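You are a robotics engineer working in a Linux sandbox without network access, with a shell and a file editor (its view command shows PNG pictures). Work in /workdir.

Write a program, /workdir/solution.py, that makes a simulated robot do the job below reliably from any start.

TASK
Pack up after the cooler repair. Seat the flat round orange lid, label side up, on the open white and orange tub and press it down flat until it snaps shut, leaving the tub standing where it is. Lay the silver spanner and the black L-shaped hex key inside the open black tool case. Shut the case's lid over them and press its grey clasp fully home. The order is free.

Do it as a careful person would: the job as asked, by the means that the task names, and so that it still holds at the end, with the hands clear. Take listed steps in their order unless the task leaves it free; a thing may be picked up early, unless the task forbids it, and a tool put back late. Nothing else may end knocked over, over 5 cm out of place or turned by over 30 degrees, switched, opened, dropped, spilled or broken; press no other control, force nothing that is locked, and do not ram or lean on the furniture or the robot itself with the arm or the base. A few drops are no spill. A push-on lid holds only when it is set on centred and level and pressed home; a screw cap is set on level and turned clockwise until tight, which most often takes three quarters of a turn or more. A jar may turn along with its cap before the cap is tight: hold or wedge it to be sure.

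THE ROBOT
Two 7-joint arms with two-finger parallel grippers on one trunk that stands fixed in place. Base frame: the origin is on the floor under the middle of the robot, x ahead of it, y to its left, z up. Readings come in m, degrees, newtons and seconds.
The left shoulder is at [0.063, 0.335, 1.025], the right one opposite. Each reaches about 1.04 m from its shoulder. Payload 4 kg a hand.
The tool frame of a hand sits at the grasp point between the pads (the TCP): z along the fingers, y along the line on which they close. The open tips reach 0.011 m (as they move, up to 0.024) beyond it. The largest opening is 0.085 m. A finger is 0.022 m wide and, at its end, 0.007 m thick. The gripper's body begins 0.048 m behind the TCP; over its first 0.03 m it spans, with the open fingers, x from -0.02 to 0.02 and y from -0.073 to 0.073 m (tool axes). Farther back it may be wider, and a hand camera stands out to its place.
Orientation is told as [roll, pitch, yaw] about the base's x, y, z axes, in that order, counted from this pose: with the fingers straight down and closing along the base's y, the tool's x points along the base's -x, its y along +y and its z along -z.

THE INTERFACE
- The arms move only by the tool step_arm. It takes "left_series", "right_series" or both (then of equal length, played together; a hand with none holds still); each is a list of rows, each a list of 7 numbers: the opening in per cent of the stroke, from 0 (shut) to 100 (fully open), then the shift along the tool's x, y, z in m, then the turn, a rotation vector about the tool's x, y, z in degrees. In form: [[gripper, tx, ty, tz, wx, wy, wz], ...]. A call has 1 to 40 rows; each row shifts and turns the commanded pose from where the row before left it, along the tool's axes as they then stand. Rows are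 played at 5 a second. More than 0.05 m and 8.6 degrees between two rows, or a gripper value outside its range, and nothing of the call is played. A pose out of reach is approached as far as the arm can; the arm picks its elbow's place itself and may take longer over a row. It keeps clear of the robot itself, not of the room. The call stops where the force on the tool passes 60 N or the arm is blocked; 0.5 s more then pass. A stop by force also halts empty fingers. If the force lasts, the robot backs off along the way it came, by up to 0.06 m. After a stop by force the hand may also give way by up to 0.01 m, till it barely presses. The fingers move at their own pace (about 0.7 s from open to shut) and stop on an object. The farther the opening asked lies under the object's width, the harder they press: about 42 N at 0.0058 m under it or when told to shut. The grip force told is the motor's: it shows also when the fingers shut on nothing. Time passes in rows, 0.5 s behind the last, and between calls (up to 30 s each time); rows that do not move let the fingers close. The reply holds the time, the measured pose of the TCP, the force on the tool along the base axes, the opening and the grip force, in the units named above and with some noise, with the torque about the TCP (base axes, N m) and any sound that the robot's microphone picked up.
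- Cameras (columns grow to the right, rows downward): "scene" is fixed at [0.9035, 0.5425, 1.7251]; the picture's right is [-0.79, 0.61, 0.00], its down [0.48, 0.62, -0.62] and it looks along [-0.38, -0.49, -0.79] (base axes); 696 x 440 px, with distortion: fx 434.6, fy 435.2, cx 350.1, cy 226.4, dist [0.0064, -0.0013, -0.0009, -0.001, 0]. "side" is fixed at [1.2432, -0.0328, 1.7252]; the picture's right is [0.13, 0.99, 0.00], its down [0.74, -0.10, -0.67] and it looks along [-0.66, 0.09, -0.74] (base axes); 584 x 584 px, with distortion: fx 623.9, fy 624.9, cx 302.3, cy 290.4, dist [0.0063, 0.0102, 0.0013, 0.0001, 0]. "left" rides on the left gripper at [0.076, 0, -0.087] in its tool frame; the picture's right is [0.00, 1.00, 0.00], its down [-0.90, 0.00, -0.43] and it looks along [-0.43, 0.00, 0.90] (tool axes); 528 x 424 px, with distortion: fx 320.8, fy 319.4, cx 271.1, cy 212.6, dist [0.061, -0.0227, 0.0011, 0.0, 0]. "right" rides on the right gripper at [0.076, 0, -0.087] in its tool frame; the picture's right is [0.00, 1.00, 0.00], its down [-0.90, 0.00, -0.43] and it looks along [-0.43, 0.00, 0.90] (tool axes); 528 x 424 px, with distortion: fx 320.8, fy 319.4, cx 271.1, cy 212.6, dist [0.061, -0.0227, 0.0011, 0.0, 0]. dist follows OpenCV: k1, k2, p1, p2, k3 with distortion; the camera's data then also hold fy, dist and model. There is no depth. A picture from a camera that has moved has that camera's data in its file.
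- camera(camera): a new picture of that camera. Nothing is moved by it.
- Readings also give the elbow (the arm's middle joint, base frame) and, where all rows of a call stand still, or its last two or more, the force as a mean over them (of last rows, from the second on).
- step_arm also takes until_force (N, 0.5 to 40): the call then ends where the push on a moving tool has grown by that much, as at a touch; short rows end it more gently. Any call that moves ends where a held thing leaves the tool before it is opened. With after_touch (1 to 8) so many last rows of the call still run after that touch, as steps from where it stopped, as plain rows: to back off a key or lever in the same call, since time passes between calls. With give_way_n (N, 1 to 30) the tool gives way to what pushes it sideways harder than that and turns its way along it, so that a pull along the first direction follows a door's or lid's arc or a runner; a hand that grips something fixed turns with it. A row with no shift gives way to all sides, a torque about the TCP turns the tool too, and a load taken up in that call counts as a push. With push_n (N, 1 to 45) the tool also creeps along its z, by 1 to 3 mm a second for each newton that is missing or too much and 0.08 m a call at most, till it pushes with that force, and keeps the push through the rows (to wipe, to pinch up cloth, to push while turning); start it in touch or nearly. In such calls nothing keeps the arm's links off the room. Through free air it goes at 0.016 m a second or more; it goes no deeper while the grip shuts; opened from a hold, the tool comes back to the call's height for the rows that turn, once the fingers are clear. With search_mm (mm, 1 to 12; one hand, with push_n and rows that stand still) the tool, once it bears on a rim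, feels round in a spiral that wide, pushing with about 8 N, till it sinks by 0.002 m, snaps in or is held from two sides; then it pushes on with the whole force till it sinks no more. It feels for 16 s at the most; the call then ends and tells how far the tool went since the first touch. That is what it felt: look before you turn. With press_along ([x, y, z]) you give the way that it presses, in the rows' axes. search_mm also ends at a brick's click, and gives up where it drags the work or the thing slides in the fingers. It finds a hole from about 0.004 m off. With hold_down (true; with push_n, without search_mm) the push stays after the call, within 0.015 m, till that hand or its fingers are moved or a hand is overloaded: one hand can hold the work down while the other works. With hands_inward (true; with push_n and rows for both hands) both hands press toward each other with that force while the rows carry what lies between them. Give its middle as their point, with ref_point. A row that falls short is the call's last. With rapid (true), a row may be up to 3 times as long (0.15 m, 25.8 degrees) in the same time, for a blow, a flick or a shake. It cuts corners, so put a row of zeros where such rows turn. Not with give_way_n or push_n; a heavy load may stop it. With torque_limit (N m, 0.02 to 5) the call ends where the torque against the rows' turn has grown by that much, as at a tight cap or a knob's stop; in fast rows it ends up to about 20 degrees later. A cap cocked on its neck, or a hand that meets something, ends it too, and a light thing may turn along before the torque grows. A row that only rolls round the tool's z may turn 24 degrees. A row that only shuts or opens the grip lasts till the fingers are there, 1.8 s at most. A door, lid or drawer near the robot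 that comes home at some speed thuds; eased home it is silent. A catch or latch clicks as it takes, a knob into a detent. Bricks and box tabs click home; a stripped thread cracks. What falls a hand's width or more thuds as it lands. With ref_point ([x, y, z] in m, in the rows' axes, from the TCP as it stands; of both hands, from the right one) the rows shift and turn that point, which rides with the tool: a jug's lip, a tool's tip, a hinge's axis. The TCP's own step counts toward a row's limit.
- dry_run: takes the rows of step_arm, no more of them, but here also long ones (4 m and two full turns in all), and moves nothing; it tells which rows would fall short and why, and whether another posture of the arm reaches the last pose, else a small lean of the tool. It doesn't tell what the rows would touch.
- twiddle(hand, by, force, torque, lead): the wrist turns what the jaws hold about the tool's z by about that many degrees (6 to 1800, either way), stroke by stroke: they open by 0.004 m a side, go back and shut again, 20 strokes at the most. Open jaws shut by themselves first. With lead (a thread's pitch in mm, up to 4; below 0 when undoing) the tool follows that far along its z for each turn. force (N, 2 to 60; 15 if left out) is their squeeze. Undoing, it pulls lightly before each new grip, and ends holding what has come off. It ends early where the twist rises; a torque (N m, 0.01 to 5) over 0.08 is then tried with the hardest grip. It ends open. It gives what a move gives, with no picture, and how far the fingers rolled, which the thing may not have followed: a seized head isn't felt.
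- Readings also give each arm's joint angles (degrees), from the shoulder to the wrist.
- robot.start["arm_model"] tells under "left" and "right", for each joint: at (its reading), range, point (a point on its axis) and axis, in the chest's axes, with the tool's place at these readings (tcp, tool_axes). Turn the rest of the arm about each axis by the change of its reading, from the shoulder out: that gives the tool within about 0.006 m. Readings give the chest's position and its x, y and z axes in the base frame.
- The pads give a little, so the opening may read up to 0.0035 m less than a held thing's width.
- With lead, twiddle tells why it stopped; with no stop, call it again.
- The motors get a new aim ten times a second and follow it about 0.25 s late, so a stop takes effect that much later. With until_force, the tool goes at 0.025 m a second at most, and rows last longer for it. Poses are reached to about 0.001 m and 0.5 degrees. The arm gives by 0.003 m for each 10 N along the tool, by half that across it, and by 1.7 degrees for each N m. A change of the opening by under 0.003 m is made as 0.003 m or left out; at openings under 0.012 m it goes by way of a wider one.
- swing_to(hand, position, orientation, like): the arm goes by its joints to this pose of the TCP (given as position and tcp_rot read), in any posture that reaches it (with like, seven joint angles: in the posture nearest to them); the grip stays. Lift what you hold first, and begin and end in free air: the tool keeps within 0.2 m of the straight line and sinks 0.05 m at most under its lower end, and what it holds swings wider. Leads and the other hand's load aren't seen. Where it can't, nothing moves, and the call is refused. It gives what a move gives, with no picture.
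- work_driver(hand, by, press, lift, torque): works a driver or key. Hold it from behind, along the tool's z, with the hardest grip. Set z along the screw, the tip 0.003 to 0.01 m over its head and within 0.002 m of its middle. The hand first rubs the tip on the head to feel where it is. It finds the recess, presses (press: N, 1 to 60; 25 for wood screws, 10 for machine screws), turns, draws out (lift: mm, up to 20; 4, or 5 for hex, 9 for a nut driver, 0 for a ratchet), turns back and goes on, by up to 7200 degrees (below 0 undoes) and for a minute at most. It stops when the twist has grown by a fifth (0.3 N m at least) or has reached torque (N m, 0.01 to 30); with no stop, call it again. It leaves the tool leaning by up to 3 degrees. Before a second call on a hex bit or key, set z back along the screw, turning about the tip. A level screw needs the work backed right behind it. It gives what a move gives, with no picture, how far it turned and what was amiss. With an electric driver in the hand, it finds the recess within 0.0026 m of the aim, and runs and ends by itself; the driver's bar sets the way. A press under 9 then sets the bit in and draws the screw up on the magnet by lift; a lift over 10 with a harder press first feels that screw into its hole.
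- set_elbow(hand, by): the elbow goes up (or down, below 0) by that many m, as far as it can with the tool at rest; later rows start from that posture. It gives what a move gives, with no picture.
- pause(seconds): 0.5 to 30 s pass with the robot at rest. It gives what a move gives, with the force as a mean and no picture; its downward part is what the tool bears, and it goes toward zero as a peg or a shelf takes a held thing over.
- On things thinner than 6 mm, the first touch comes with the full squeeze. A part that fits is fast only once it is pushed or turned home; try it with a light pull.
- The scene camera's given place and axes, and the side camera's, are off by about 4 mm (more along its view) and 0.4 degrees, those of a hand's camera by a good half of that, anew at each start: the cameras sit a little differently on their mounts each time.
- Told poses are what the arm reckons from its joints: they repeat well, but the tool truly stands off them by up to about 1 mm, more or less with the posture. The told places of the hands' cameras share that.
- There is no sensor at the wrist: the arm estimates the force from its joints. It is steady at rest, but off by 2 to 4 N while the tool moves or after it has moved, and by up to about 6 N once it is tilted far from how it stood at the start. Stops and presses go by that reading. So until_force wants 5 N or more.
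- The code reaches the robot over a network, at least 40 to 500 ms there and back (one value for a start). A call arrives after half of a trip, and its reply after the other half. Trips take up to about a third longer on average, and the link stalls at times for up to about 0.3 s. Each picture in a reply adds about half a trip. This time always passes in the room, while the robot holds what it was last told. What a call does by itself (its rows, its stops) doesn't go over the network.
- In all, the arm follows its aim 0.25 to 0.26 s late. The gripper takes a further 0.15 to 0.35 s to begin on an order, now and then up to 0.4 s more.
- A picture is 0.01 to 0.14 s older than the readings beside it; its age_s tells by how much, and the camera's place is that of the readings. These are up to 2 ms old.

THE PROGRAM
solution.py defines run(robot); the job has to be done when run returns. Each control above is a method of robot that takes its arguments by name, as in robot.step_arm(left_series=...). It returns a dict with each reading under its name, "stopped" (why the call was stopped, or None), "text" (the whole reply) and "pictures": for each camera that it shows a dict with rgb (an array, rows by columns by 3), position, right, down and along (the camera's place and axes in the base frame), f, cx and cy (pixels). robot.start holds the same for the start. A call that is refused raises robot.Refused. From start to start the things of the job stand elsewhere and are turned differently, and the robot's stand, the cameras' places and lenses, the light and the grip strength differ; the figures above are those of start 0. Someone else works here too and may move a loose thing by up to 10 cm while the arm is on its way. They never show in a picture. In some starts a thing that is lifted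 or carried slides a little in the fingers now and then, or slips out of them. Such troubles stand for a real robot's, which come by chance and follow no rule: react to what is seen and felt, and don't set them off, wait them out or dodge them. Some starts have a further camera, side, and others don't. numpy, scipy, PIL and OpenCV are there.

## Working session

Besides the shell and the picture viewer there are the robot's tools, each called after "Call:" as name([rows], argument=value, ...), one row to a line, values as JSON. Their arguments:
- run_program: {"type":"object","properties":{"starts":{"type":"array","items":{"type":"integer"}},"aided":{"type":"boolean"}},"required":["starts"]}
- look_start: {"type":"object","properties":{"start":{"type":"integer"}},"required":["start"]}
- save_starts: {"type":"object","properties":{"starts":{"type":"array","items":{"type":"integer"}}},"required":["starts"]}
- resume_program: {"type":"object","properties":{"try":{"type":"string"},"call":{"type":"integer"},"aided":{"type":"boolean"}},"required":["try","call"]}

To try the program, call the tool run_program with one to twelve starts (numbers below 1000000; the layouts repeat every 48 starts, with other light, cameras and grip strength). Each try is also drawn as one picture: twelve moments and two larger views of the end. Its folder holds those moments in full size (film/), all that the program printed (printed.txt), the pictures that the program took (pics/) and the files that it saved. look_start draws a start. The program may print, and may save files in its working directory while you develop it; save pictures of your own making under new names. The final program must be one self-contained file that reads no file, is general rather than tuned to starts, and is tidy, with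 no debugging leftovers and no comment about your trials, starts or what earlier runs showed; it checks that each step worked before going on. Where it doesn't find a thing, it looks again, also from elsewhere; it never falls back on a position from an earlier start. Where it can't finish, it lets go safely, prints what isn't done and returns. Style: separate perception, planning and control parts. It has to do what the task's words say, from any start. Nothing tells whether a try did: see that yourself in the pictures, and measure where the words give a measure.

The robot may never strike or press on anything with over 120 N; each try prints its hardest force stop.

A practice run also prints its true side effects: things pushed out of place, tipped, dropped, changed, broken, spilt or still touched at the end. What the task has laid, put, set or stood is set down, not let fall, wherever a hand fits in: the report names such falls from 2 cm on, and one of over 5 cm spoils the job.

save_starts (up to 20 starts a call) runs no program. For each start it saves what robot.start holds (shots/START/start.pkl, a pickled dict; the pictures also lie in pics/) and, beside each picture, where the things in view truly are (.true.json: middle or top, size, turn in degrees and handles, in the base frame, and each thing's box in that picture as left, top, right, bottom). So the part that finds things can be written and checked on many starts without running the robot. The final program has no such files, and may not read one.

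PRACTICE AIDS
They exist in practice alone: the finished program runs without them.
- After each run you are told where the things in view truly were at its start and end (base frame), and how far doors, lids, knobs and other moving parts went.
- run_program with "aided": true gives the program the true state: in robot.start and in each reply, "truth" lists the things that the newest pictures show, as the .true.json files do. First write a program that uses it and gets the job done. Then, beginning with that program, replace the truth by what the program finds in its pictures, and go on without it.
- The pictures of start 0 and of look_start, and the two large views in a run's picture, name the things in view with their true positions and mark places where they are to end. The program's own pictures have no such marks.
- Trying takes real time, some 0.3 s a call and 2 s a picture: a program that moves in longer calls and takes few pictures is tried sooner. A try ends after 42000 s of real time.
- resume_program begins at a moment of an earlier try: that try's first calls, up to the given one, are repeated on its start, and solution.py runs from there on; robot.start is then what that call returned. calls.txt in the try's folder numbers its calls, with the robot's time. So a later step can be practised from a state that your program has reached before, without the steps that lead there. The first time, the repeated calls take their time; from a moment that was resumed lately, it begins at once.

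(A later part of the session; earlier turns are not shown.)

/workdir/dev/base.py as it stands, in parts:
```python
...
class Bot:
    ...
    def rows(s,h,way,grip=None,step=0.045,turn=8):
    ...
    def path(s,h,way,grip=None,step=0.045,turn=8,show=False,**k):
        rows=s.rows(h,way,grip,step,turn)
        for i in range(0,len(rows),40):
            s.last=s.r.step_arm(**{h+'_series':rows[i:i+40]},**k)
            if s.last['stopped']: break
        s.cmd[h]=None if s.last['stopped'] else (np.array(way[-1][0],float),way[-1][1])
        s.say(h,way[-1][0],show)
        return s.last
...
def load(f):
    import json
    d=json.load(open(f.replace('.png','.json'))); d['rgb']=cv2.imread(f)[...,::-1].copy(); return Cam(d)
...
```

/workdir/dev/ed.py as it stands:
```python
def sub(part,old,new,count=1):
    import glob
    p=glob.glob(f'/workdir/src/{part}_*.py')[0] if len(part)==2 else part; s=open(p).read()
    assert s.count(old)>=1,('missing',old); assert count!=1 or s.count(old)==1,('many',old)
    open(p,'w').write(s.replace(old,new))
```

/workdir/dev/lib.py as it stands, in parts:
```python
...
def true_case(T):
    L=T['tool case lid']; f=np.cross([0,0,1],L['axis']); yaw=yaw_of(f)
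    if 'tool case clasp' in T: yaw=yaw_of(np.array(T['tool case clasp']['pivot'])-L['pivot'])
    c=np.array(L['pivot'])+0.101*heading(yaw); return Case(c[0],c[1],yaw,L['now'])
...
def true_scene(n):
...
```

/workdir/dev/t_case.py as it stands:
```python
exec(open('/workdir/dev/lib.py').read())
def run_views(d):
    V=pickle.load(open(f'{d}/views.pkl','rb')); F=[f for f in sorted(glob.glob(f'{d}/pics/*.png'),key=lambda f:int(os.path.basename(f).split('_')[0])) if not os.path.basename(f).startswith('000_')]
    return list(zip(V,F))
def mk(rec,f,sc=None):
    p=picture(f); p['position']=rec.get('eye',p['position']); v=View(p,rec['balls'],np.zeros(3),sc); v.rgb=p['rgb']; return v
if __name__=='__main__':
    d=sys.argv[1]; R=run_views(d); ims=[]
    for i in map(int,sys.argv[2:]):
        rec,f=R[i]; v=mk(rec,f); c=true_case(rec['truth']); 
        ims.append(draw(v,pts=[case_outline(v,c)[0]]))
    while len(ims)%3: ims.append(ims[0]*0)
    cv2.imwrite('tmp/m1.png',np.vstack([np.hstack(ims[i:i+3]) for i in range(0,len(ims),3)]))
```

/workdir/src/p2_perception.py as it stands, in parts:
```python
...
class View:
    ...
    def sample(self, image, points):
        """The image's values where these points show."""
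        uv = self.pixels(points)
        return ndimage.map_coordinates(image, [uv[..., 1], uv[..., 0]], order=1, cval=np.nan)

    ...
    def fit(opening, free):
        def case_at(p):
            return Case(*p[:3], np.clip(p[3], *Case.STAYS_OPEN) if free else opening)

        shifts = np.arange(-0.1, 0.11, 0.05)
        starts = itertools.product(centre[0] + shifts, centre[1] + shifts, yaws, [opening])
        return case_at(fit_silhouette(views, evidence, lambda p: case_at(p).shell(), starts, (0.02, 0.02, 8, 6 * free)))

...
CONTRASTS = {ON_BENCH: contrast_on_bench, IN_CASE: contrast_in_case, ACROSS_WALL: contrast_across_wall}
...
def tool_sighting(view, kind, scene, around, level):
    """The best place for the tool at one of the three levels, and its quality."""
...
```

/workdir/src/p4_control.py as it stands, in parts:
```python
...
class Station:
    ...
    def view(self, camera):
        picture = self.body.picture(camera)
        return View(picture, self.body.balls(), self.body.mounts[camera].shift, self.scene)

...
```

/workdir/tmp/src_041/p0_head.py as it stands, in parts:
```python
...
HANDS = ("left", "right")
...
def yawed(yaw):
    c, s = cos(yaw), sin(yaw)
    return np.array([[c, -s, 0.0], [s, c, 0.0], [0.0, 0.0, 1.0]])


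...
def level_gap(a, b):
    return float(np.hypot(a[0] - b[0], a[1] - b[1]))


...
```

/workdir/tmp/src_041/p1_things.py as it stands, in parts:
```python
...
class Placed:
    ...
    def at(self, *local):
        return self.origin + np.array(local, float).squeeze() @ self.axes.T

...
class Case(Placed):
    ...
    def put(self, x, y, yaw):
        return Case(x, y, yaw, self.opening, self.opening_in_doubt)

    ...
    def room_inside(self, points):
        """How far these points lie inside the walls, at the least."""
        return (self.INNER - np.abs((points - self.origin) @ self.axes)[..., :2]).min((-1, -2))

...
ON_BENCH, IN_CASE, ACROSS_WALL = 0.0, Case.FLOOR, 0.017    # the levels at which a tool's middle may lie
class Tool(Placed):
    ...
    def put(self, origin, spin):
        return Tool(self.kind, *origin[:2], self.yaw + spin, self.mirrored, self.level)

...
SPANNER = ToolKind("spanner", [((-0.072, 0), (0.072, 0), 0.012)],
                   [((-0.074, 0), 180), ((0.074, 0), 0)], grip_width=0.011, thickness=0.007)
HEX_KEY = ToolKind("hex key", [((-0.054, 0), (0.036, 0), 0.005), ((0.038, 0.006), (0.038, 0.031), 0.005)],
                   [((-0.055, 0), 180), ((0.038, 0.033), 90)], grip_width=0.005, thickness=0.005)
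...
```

View /workdir/tmp/m1.png

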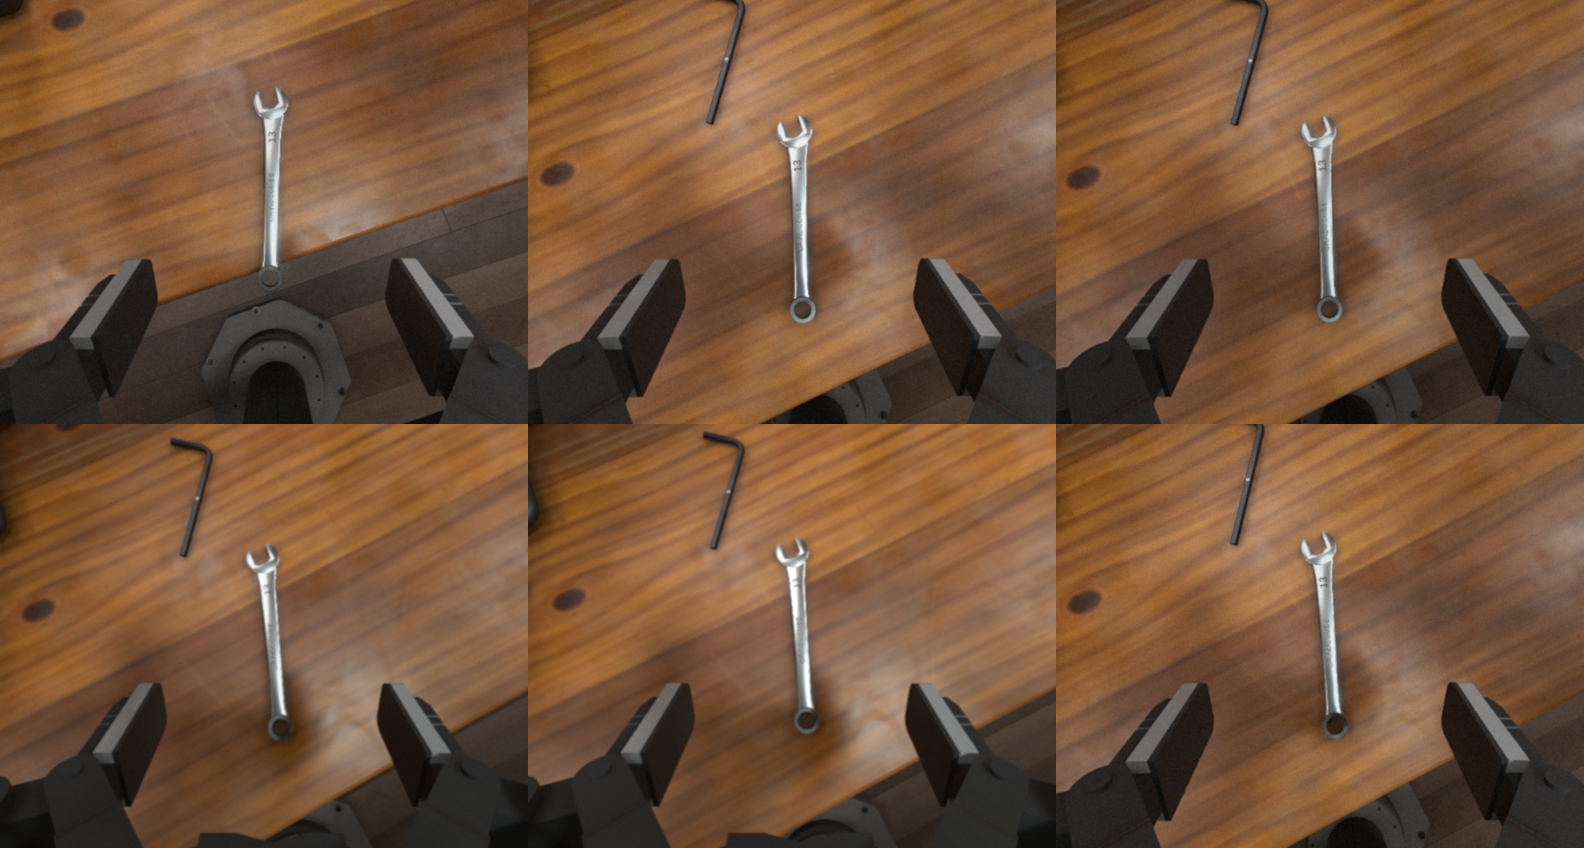

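```bash
cd /workdir && cat > dev/mk_span.py <<'E'
exec(open('/workdir/dev/t_case.py').read().split("if __name__")[0])
out=[]
for d in sorted(glob.glob('runs/0[3-9]*')):
    if not os.path.exists(d+'/views.pkl') or int(d[5:8]) not in (30,35,36,40,41,42,43): continue
    R=run_views(d); n=0
    for i,(rec,f) in enumerate(R):
        T=rec['truth']
        if rec['camera'] not in HANDS or 'spanner' not in rec['seen'] or 'tool case lid' not in T: continue
        s=T['spanner']
        if s['centre'][2]>0.889 or s['tilt']>2: continue
        c=true_case(T); inside=c.room_inside(np.array([s['centre']]))>0
        w=rec['where'].split('<')[0]
        if inside and (w!='check_stowed'): continue
        if any(o[0]==d and level_gap(o[2]['eye'],rec['eye'])<0.01 and level_gap(o[2]['truth']['spanner']['centre'],s['centre'])<0.003 for o in out): continue
        out.append((d,i,rec,f,'in' if inside else 'near' if w=='pick_tool' else 'far'))
pickle.dump(out,open('tmp/span.pkl','wb'))
from collections import Counter; print(Counter(o[4] for o in out))
E
cat > dev/t_span.py <<'E'
exec(open('/workdir/dev/t_case.py').read().split("if __name__")[0])
for f in sys.argv[1:]: exec(open(f).read())
O=pickle.load(open('tmp/span.pkl','rb')); E=defaultdict(list); S={}
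for d,i,rec,f,cls in O:
    n=int(d.split('start')[1])
    if n not in S: S[n]=true_scene(n)[1]
    sc=S[n]; T=rec['truth']; sc.case=true_case(T); s=T['spanner']; c=np.array(s['centre'])
    v=mk(rec,f,sc); t,q=tool_sighting(v,SPANNER,sc,c+[0.01,0.013,0],IN_CASE if cls=='in' else ON_BENCH)
    if q>0.7:
        e=(t.origin-c)@yawed(s['yaw']); E[cls].append((round(e[0]*1000),round(e[1]*1000),f'{d[5:]}:{i}'))
    else: E[cls+' missed'].append(f'{d[5:]}:{i}')
for k in('near','far','in'):
    e=np.array([x[0] for x in E[k]]); print(k,len(e),'missed',len(E[k+' missed']),'mean %.1f sd %.1f'%(e.mean(),e.std()),[f'{a} {t}' for a,b,t in sorted(E[k],key=lambda x:-abs(x[0]))[:6]])
E
python3 dev/mk_span.py; time python3 dev/t_span.py
```

```text
Counter({'far': 150, 'in': 67, 'near': 45})
near 44 missed 1 mean -0.9 sd 5.7 ['27 043_start32:5', '15 042_start34:29', '-12 040_start15:5', '-12 041_start15:5', '-5 030_start6:5', '-5 036_start13:5']
far 79 missed 71 mean -2.0 sd 7.5 ['-38 043_start28:2', '22 040_start16:2', '-18 030_start7:10', '18 043_start32:7', '-17 043_start28:1', '-16 040_start15:1']
in 67 missed 0 mean 0.2 sd 4.9 ['17 042_start18:41', '17 043_start28:12', '15 040_start20:12', '15 043_start30:17', '-8 043_start27:24', '-6 036_start13:24']
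real	0m34.869s
user	0m32.789s
sys	0m0.554s
```

```bash
cd /workdir && cat > tmp/d5.py <<'E'
exec(open('/workdir/dev/t_case.py').read().split("if __name__")[0])
O=pickle.load(open('tmp/span.pkl','rb')); rows=[]
for d,i,rec,f,cls in O:
    if f'{d[5:]}:{i}' not in sys.argv: continue
    sc=true_scene(int(d.split('start')[1]))[1]; T=rec['truth']; sc.case=true_case(T); s=T['spanner']; c=np.array(s['centre']); v=mk(rec,f,sc)
    x,y=np.meshgrid(np.arange(-0.12,0.12,0.0006),np.arange(0.03,-0.03,-0.0006)); P=c+np.stack([x,y,0*x],-1)@yawed(s['yaw']).T
    rgb=np.stack([v.sample(v.rgb[...,k].astype(float),P) for k in(2,1,0)],-1); im=v.sample(CONTRASTS[IN_CASE if cls=='in' else ON_BENCH](v,SPANNER,sc),P); im=np.clip(160+70*(im-np.nanmedian(im)),0,255)
    t=np.clip(v.sample(v.tint,P)*180,0,255)
    r=np.nan_to_num(np.hstack([rgb,np.dstack([im]*3),np.dstack([t]*3)])).astype(np.uint8).copy(); cv2.putText(r,f'{d[5:]}:{i}',(2,12),0,0.4,(0,255,255))
    for k in range(3):
        for e in(-0.074,0.074): u=int((e+0.12)/0.0006)+400*k; r[:8,u]=(0,0,255)
    rows.append(r)
cv2.imwrite('tmp/m1.png',np.vstack(rows))
E
python3 tmp/d5.py 043_start32:5 042_start34:29 040_start15:5 043_start28:2 040_start16:2 030_start7:10 043_start32:7 042_start18:41 043_start28:12 040_start20:12 043_start30:17
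```

```text
(no output)
```

View /workdir/tmp/m1.png

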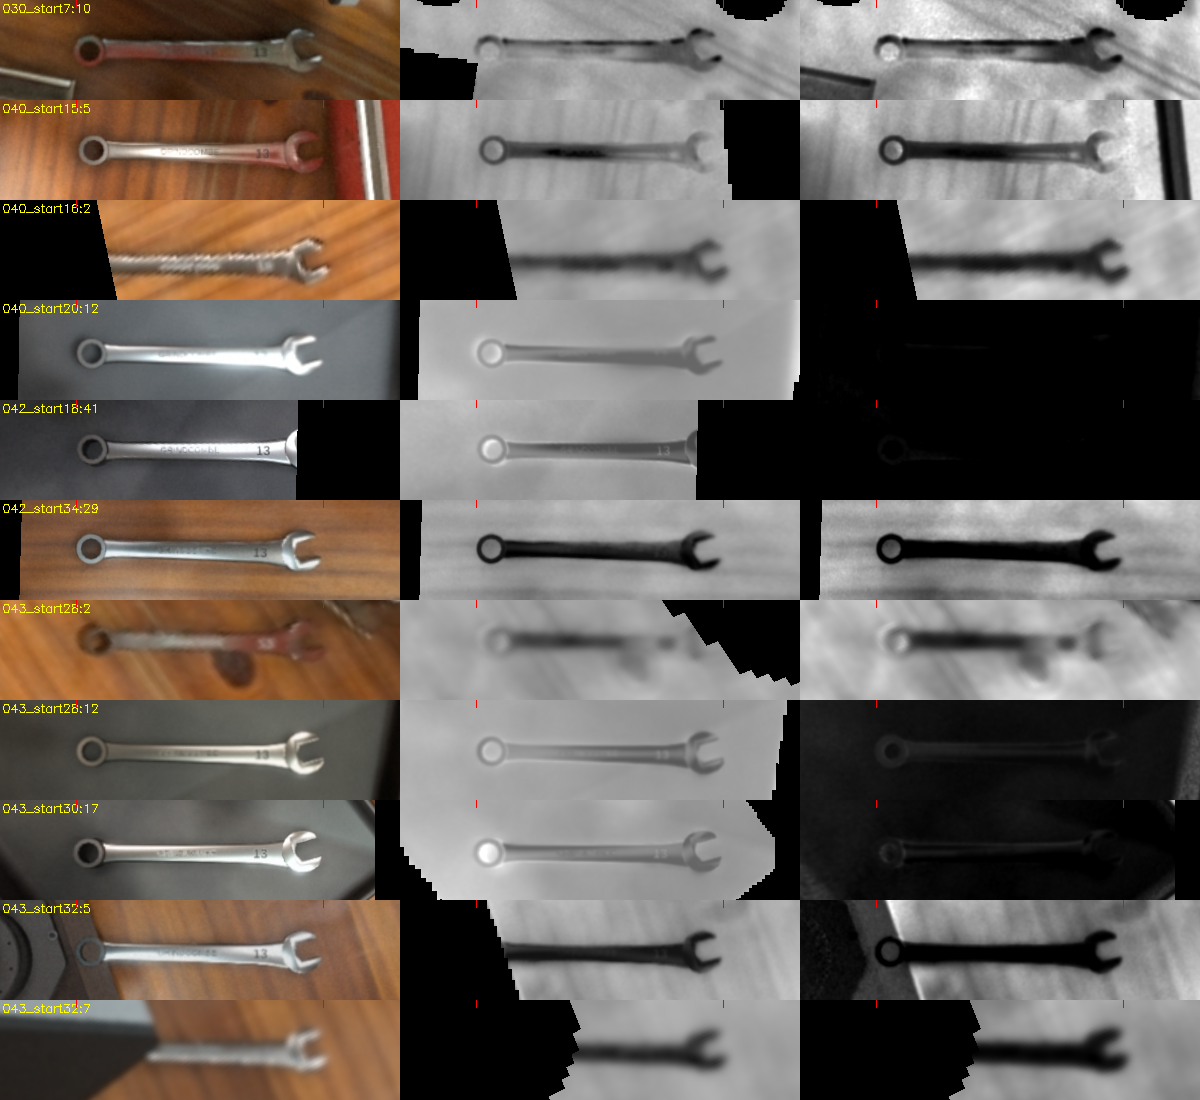

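```bash
cd /workdir && cat > tmp/e27.py <<'E'
import sys; sys.path.insert(0,'dev')
from ed import sub
sub('p1','''TOOLS = (SPANNER, HEX_KEY)
''','''TOOLS = (SPANNER, HEX_KEY)


def on_spanner(x, y):
    """Which of these points lie on a spanner whose jaw points along x."""
    ring, jaw = np.hypot(x + 0.065, y), np.hypot(x - 0.061, y)
    shank = (np.abs(y) < 0.0045) & (np.abs(x) < 0.056)
    return shank | ((ring > 0.0055) & (ring < 0.009)) | ((jaw < 0.0125) & ((x < 0.06) | (np.abs(y) > 0.0055)))
''')
sub('p2','''def tool_sighting(view, kind, scene, around, level):
''','''def centred_spanner(view, image, spanner):
    """The spanner, slid along its length until its heads meet those in the image."""
    x, y = np.meshgrid(np.linspace(-0.12, 0.12, 241), np.linspace(-0.02, 0.02, 41))
    strip = view.sample(image, spanner.at(np.stack([x, y, np.full_like(x, spanner.level + 0.004)], -1)))
    evidence = np.nan_to_num(np.tanh((np.nanmedian(strip) - strip) / 0.3) - 0.35)
    shift, _ = max(itertools.product(np.linspace(-0.04, 0.04, 81), (1, -1)),
                   key=lambda way: evidence[on_spanner(way[1] * (x - way[0]), y)].sum())
    return spanner.put(spanner.at(shift, 0, 0), 0)


def tool_sighting(view, kind, scene, around, level):
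''')
sub('p2','''    return max(fits, key=lambda fit: fit[1])


def find_tool(''','''    tool, best = max(fits, key=lambda fit: fit[1])
    return centred_spanner(view, image, tool) if tool and kind is SPANNER and level != ACROSS_WALL else tool, best


def find_tool(''')
E
python3 tmp/e27.py; time python3 dev/t_span.py
```

```text
near 44 missed 1 mean -2.6 sd 4.8 ['-17 042_start24:10', '-16 042_start22:5', '-15 043_start35:5', '-14 030_start3:5', '-14 035_start3:5', '-6 043_start28:5']
far 79 missed 71 mean -0.6 sd 3.3 ['-14 042_start34:2', '-8 043_start31:1', '5 030_start3:7', '5 030_start3:11', '-5 042_start24:5', '-5 043_start28:1']
in 67 missed 0 mean 6.0 sd 13.9 ['-42 042_start22:12', '38 035_start3:12', '38 040_start17:24', '37 036_start11:17', '37 043_start25:17', '36 036_start11:29']
real	0m41.792s
user	0m40.130s
sys	0m0.294s
```

```bash
cd /workdir && python3 tmp/d5.py 042_start24:10 042_start22:5 043_start35:5 030_start3:5 042_start34:2 042_start22:12 035_start3:12 040_start17:24 036_start11:17 043_start25:17
```

```text
(no output)
```

View /workdir/tmp/m1.png

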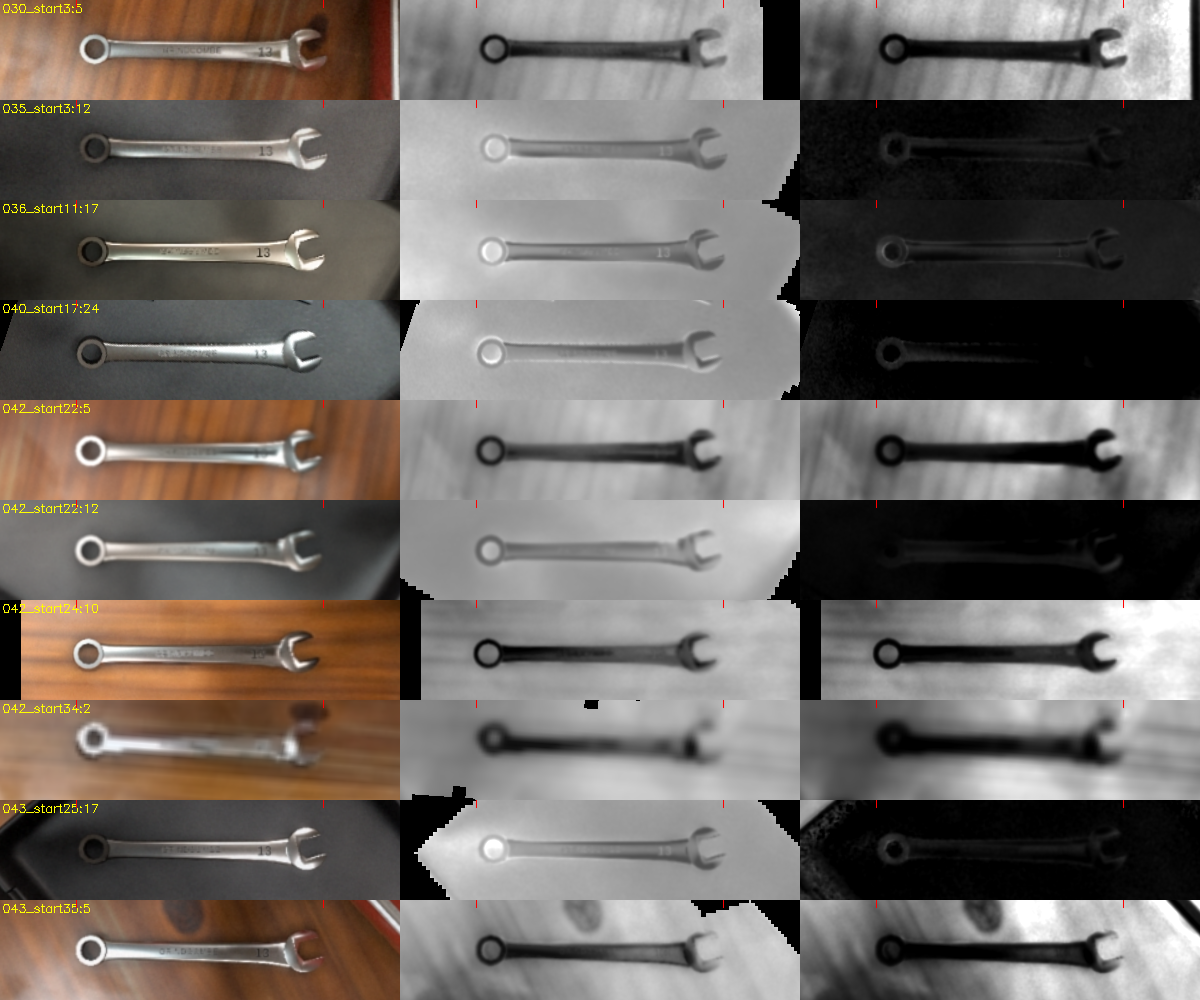

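```bash
cd /workdir && wc -l src/*.py && cat mk.sh && ls dev tmp | head -120
```

```text
   132 src/p0_head.py
   263 src/p1_things.py
   629 src/p2_perception.py
   876 src/p3_planning.py
   766 src/p4_control.py
    47 src/p5_job.py
  2713 total
#!/bin/bash
cd /workdir; cat src/p*.py "$@" > solution.py; python3 -m pyflakes solution.py 2>/dev/null | head; python3 -c "import ast;ast.parse(open('solution.py').read())"
dev:
base.py
diag.py
e1.py
e12.py
e13.py
e14.py
e15.py
e16.py
e17.py
e18.py
e19.py
e2.py
e3.py
e4.py
e5.py
e6.py
e7.py
e8.py
ed.py
j1.py
j2.py
j3.py
j4.py
lay.py
lib.py
mk_caseset.py
mk_incase.py
mk_lidset.py
mk_span.py
mk_toolset.py
sum.py
t_cal.py
t_carry.py
t_case.py
t_case2.py
t_clasp.py
t_cool.py
t_crop.py
t_ev.py
t_feat.py
t_fit.py
t_fit2.py
t_fixed.py
t_flap.py
t_flip.py
t_fp.py
t_hand.py
t_incase.py
t_lay.py
t_lean.py
t_lid.py
t_lidfeat.py
t_mount.py
t_mount2.py
t_mount3.py
t_open.py
t_over.py
t_plan.py
t_press.py
t_px.py
t_round.py
t_show.py
t_show_in.py
t_span.py
t_stray.py
t_survey.py
t_tools.py
t_tools2.py
t_tools3.py
t_tri.py
t_wedge.py
t_why.py
trace.py
x_clasp.py
x_drop.py
x_far.py
x_flip.py
x_stiff.py
x_swing.py
x_unplain.py

tmp:
a.txt
b.txt
c0scene.png
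c1.txt
c11scene.png
c14scene.png
c18scene.png
c2.txt
c3.txt
c32scene.png
c4.txt
c8scene.png
caseset.pkl
d1.py
d2.py
d3.py
d4.py
d5.py
e1.py
e10.py
e11.py
e2.py
e20.py
e21.py
e22.py
e23.py
e24.py
e25.py
e26.py
e27.py
e3.py
e4.py
e5.py
e6.py
e7.py
e8.py
e9.py
```

```bash
cd /workdir && cat src/p0*.py src/p1*.py
```

```text
"""Pack up after the cooler repair.

The spanner and the hex key are laid in the tool case, the case is eased shut and
its clasp pressed home, and the orange lid is seated on the tub and snapped on.

Parts: geometry, the things' shapes, perception, planning, control, the job.
Lengths are in metres in the base frame, angles in degrees unless they are joints'.
"""
import contextlib
import copy
import heapq
import itertools
import re
from collections import defaultdict, namedtuple

import cv2
import numpy as np
from scipy import ndimage
from scipy.spatial.distance import cdist
from scipy.spatial.transform import Rotation

# ================================================================ geometry

UP = np.array([0.0, 0.0, 1.0])
FINGERS_DOWN = np.diag([-1.0, 1.0, -1.0])
HANDS = ("left", "right")

Pose = namedtuple("Pose", "p R")    # place, and axes as columns


def other_hand(hand):
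    return "right" if hand == "left" else "left"


def unit(v):
    return np.asarray(v, float) / np.linalg.norm(v)


def cos(angle):
    return np.cos(np.radians(angle))


def sin(angle):
    return np.sin(np.radians(angle))


def heading(yaw):
    """The level direction at this yaw."""
    return np.stack([cos(yaw), sin(yaw), np.zeros_like(yaw, float)], -1)


def yaw_of(v):
    return np.degrees(np.arctan2(v[1], v[0]))


def wrapped(angle, period=360):
    return (angle + period / 2) % period - period / 2


def turn(axis, angle):
    return Rotation.from_rotvec(np.radians(angle) * unit(axis)).as_matrix()


def yawed(yaw):
    c, s = cos(yaw), sin(yaw)
    return np.array([[c, -s, 0.0], [s, c, 0.0], [0.0, 0.0, 1.0]])


def turn_between(R, Q):
    """The rotation vector, in R's own axes, that takes R to Q."""
    return Rotation.from_matrix(R.T @ Q).as_rotvec(degrees=True)


def tool_axes(z, x):
    """Axes with the fingers along z and the camera's side as near to x as can be."""
    z = unit(z)
    x = unit(x - z * (x @ z))
    return np.column_stack([x, np.cross(z, x), z])


def leaning(lean, yaw):
    """The fingers' direction, tipped from straight down toward this yaw."""
    return sin(lean) * heading(yaw) - cos(lean) * UP


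def shifted(pose, by):
    return Pose(pose.p + by, pose.R)


def level_gap(a, b):
    return float(np.hypot(a[0] - b[0], a[1] - b[1]))


def between(a, b, step, step_turn):
    """Poses along the straight way from a to b, without a itself."""
    spin = turn_between(a.R, b.R)
    n = int(max(np.linalg.norm(b.p - a.p) / step, np.linalg.norm(spin) / step_turn)) + 1
    parts = np.arange(1, n + 1) / n
    turns = Rotation.from_rotvec(np.outer(parts, spin), degrees=True).as_matrix()
    return [Pose(a.p + t * (b.p - a.p), a.R @ Q) for t, Q in zip(parts, turns)]


def traced(poses, step=0.03, step_turn=12):
    """The way through these poses in small steps."""
    return poses[:1] + [x for a, b in zip(poses, poses[1:]) for x in between(a, b, step, step_turn)]


class Block:
    """A box, whose upright edges may be rounded out by a radius: with no width, a cylinder."""

    def __init__(self, centre, half, axes=np.eye(3), radius=0.0, margin=0.005):
        self.centre, self.half, self.axes = np.asarray(centre, float), np.asarray(half, float), axes
        self.radius, self.margin = radius, margin

    @classmethod
    def spanning(cls, origin, axes, low, high, **more):
        low, high = np.array(low), np.array(high)
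        return cls(origin + axes @ (low + high) / 2, (high - low) / 2, axes, **more)

    def distance(self, points):
        out = np.abs((points - self.centre) @ self.axes) - self.half
        side = np.hypot(np.maximum(out[..., 0], 0), np.maximum(out[..., 1], 0)) - self.radius
        return np.hypot(np.maximum(side, 0), np.maximum(out[..., 2], 0))

    def corners(self, grow=0.0):
        signs = np.array(list(itertools.product((-1, 1), repeat=3)))
        points = signs * (self.half + grow)
        if self.radius:
            points = (points[:, None] + self.radius * heading(np.arange(0, 360, 30))).reshape(-1, 3)
        return self.centre + points @ self.axes.T


# ================================================================ the things' shapes

BENCH = 0.880               # height of the bench top
LID_RADIUS = 0.059
LID_HEIGHT = 0.0095
LID_SKIRT = 0.007           # how deep the lid is hollow from below
LABEL_RADIUS = 0.0415
TUB_RADIUS = 0.055
TUB_HEIGHT = 0.089
LID_ON_TUB = 0.094          # height of the lid's top while it lies loose on the tub


def on_bench(x, y, height=0.0):
    return np.array([x, y, BENCH + height])


def upright_cylinder(foot, radius, height, margin=0.005):
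    return Block(foot + UP * height / 2, (0, 0, height / 2), radius=radius, margin=margin)


def tub_block(rim):
    return upright_cylinder(on_bench(*rim[:2]), TUB_RADIUS, TUB_HEIGHT)


def lid_block(top):
    return upright_cylinder(top - UP * LID_HEIGHT, LID_RADIUS, LID_HEIGHT, margin=0.002)


class Placed:
    """Something that stands on the bench, with its own level axes."""

    def __init__(self, x, y, yaw):
        self.origin, self.yaw, self.axes = on_bench(x, y), yaw, yawed(yaw)

    def at(self, *local):
        return self.origin + np.array(local, float).squeeze() @ self.axes.T

    def box(self, low, high, **more):
        return Block.spanning(self.origin, self.axes, low, high, **more)

    def moved_from(self, before):
        """How far it has moved, with a turn counted at a tenth of a metre from its middle."""
        return level_gap(self.origin, before.origin) + 0.1 * np.radians(abs(wrapped(self.yaw - before.yaw)))


class Bench(Placed):
    """The bench, from its front left corner; its x leads inward from the front edge."""

    def depth(self, points):
        return (points - self.origin) @ self.axes[:, 0]

    def holds(self, points):
        local = (points - self.origin) @ self.axes
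        return (local[..., 0] > 0) & (local[..., 1] < 0)

    def blocks(self):
        return {"bench": self.box((0, -2.2, -0.3), (1.2, 0, 0), margin=0.002),
                "chair": self.box((0.15, 0.02, -0.5), (1.2, 0.6, 0.12), margin=0.01)}


class Cooler(Placed):
    HALF = np.array([0.162, 0.275])
    RED_HEIGHT, HEIGHT = 0.19, 0.315

    def red_part(self):
        return self.box((*-self.HALF, 0), (*self.HALF, self.RED_HEIGHT))

    def blocks(self):
        wide, long = self.HALF
        return {"cooler": self.box((-wide, -long, 0), (wide, long, self.HEIGHT), margin=0.018),
                "cooler handles": self.box((-0.085, -long - 0.035, 0), (0.085, long + 0.035, 0.1), margin=0.01),
                "cooler latch": self.box((-wide - 0.025, -0.06, 0), (wide + 0.025, 0.06, 0.08), margin=0.01)}


class Case(Placed):
    """The tool case, from the middle of its floor; its x leads from the hinge to the clasp."""
    HALF = np.array([0.098, 0.129])
    INNER = np.array([0.09, 0.12])
    FLOOR, WALL, TOP = 0.004, 0.026, 0.035
    HINGE = np.array([-0.101, 0.0, 0.028])
    CLASP = np.array([0.1035, 0.0, 0.012])
    FLAP_LENGTH, FLAP_WIDTH = 0.030, 0.028
    LID_LENGTH = 0.2
    STAYS_OPEN = (90, 105)      # the lid stands by itself between these angles
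    LIDS = ("case lid", "case lid laid back")   # names of the blocks for those two places of the lid

    def __init__(self, x, y, yaw, opening, opening_in_doubt=False):
        super().__init__(x, y, yaw)
        self.opening, self.opening_in_doubt = opening, opening_in_doubt

    def put(self, x, y, yaw):
        return Case(x, y, yaw, self.opening, self.opening_in_doubt)

    def lid_axes(self, opening):
        c, s = cos(opening), sin(opening)
        return self.axes @ np.array([[c, 0, -s], [0, 1, 0], [s, 0, c]])

    def tray(self):
        return self.box((*-self.HALF, 0), (*self.HALF, self.WALL), margin=0.002)

    def lid(self, opening=None):
        axes = self.lid_axes(self.opening if opening is None else opening)
        return Block.spanning(self.at(self.HINGE), axes, (0.002, -self.HALF[1], -0.002),
                              (self.LID_LENGTH, self.HALF[1], 0.007), margin=0.004)

    def lids(self):
        """The lid, in all the places where it may be."""
        return [self.lid(opening) for opening in (self.STAYS_OPEN if self.opening_in_doubt else [self.opening])]

    def shell(self):
        return [self.tray(), self.lid()]

    def outlined(self):
        """The blocks whose edges show against the bench, each with the spacing of the points to look at."""
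        body = self.box((*-self.HALF, 0.004), (*self.HALF, (self.WALL if self.opening else self.TOP) - 0.001))
        flap = self.box((self.HALF[0], -self.FLAP_WIDTH / 2, 0.012), (0.133, self.FLAP_WIDTH / 2, 0.019))
        return [(body, 0.014), (flap, 0.004)]

    def floor(self):
        return self.box((*-self.INNER, self.FLOOR), (*self.INNER, self.FLOOR))

    def flap(self):
        """The clasp, as it sticks out when it is open."""
        half = self.FLAP_WIDTH / 2
        return self.box((self.HALF[0], -half, 0.006), (self.CLASP[0] + self.FLAP_LENGTH, half, 0.016), margin=0.002)

    def handle(self):
        return self.box((-0.055, -self.HALF[1] - 0.037, 0), (0.055, -self.HALF[1], 0.02), margin=0.002)

    def blocks(self):
        lids = dict(zip(self.LIDS, self.lids()))
        return {"case": self.tray(), "case handle": self.handle(), "clasp": self.flap(), **lids}

    def room_inside(self, points):
        """How far these points lie inside the walls, at the least."""
        return (self.INNER - np.abs((points - self.origin) @ self.axes)[..., :2]).min((-1, -2))

    def is_over_wall(self, points, slack=0.0):
        local = np.abs((points - self.origin) @ self.axes)[..., :2]
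        return (local < self.HALF + slack).all(-1) & (local > self.INNER - slack).any(-1)

    def bears(self, tool):
        """Whether a wall may be under some part of the tool."""
        return self.is_over_wall(tool.outline(), 0.002).any()

    def crosses_wall(self, points, yaw):
        """Whether a bar at this yaw would cross the wall that is nearest to each point, not run along it."""
        nearest = np.abs(np.abs((points - self.origin) @ self.axes)[..., :2] - self.HALF).argmin(-1)
        return np.abs(heading(yaw) @ self.axes)[nearest] > sin(25)

    def level_at(self, point):
        """The height of what is under the point: the case's floor, or the bench."""
        return self.FLOOR if self.room_inside(point[None]) > -0.004 else 0.0

    def walls(self):
        (x, y), (far_x, far_y) = self.INNER, self.HALF
        spans = (((x, -far_y), (far_x, far_y)), ((-far_x, -far_y), (-x, far_y)),
                 ((-far_x, y), (far_x, far_y)), ((-far_x, -far_y), (far_x, -y)))
        return [self.box((*low, 0), (*high, self.WALL)) for low, high in spans]


ON_BENCH, IN_CASE, ACROSS_WALL = 0.0, Case.FLOOR, 0.017    # the levels at which a tool's middle may lie


class Tool(Placed):
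    """A flat tool, from the place where it is best gripped; its x runs along the shaft."""

    def __init__(self, kind, x, y, yaw, mirrored=False, level=ON_BENCH):
        super().__init__(x, y, yaw)
        self.kind, self.mirrored = kind, mirrored
        self.level = level      # of what it lies on, or its lower end

    def outline(self):
        """Points along the tool's middle line."""
        return self.at(self.kind.spine * (1, -1 if self.mirrored else 1, 0))

    def block(self):
        spine = self.kind.spine * (1, -1 if self.mirrored else 1, 0)
        rim = (self.kind.grip_width / 2, self.kind.grip_width, 0)
        return self.box(spine.min(0) - rim, spine.max(0) + rim + (self.level + self.kind.thickness) * UP)

    def near_ends(self):
        """Points on its top, a finger's half width short of each end."""
        points = np.array([(*place, 0) - 0.013 * heading(yaw) for place, yaw in self.kind.ends])
        return self.at(points * (1, -1 if self.mirrored else 1, 0)) + (self.level + self.kind.thickness) * UP

    def put(self, origin, spin):
        return Tool(self.kind, *origin[:2], self.yaw + spin, self.mirrored, self.level)

    def riding(self, before, after):
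        """Where it lies once the thing that it lies in has moved."""
        return self.put(after.at((self.origin - before.origin) @ before.axes), after.yaw - before.yaw)


class ToolKind:
    """A tool's shape: straight bars (from, to, width), and free ends (place, direction)."""

    def __init__(self, name, bars, ends, grip_width, thickness):
        self.name, self.grip_width, self.thickness = name, grip_width, thickness
        self.bars, self.ends = bars, ends
        self.spine = np.vstack([np.linspace((*a, 0), (*b, 0), 13) for a, b, _ in bars])


SPANNER = ToolKind("spanner", [((-0.072, 0), (0.072, 0), 0.012)],
                   [((-0.074, 0), 180), ((0.074, 0), 0)], grip_width=0.011, thickness=0.007)
HEX_KEY = ToolKind("hex key", [((-0.054, 0), (0.036, 0), 0.005), ((0.038, 0.006), (0.038, 0.031), 0.005)],
                   [((-0.055, 0), 180), ((0.038, 0.033), 90)], grip_width=0.005, thickness=0.005)
TOOLS = (SPANNER, HEX_KEY)


def on_spanner(x, y):
    """Which of these points lie on a spanner whose jaw points along x."""
    ring, jaw = np.hypot(x + 0.065, y), np.hypot(x - 0.061, y)
    shank = (np.abs(y) < 0.0045) & (np.abs(x) < 0.056)
    return shank | ((ring > 0.0055) & (ring < 0.009)) | ((jaw < 0.0125) & ((x < 0.06) | (np.abs(y) > 0.0055)))


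class Scene:
    """What is known of the bench and the things on it. Of lid and tub: the middle of the top.

    tools holds those that lie on the bench, stowed those that lie in the case, by their kind.
    """

    def __init__(self):
        self.bench = self.cooler = self.case = self.tub = self.lid = None
        self.tools, self.stowed, self.clutter = {}, {}, []
        self.last_held = {}         # for each kind of tool, the place under the hand that had it last
        self.swept = []             # tools, as they lay when a finger went along the top of the case's wall
        self.case_in_sight = self.clasp_is_stiff = self.lid_upturned = False
        self.case_home = None       # where the case is to be left
        self.case_handled = False   # whether the robot has touched it since it was last seen

    def lid_is_on_tub(self):
        return self.lid is not None and self.lid[2] > BENCH + TUB_HEIGHT

    def may_lean(self, tool):
        """Whether the tool may lean on the case's wall; one that a sweep has left alone does not."""
        return self.case.bears(tool) and all(level_gap(tool.origin, old.origin) > 0.008 for old in self.swept)

    def move_case(self, case):
        if self.case is None:
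            self.case_home = case.origin
        elif not self.case_handled and level_gap(case.origin, self.case.origin) > 0.02:
            self.case_home = self.case_home + case.origin - self.case.origin    # someone else wants it there
        self.stowed = {kind: tool.riding(self.case, case) for kind, tool in self.stowed.items()}
        self.case, self.case_handled = case, False

    def blocks(self):
        blocks = {f"clutter {i}": block for i, block in enumerate(self.clutter)}
        for thing in (self.bench, self.cooler, self.case):
            blocks.update(thing.blocks() if thing else {})
        if self.tub is not None:
            blocks["tub"] = tub_block(self.tub)
        if self.lid is not None:
            blocks["lid"] = lid_block(self.lid)
        return blocks

    def standing(self, but=()):
        """The things on the bench, which hide it from a camera."""
        return [block for name, block in self.blocks().items()
                if not name.startswith(("bench", "chair", "clutter", *but))]
```

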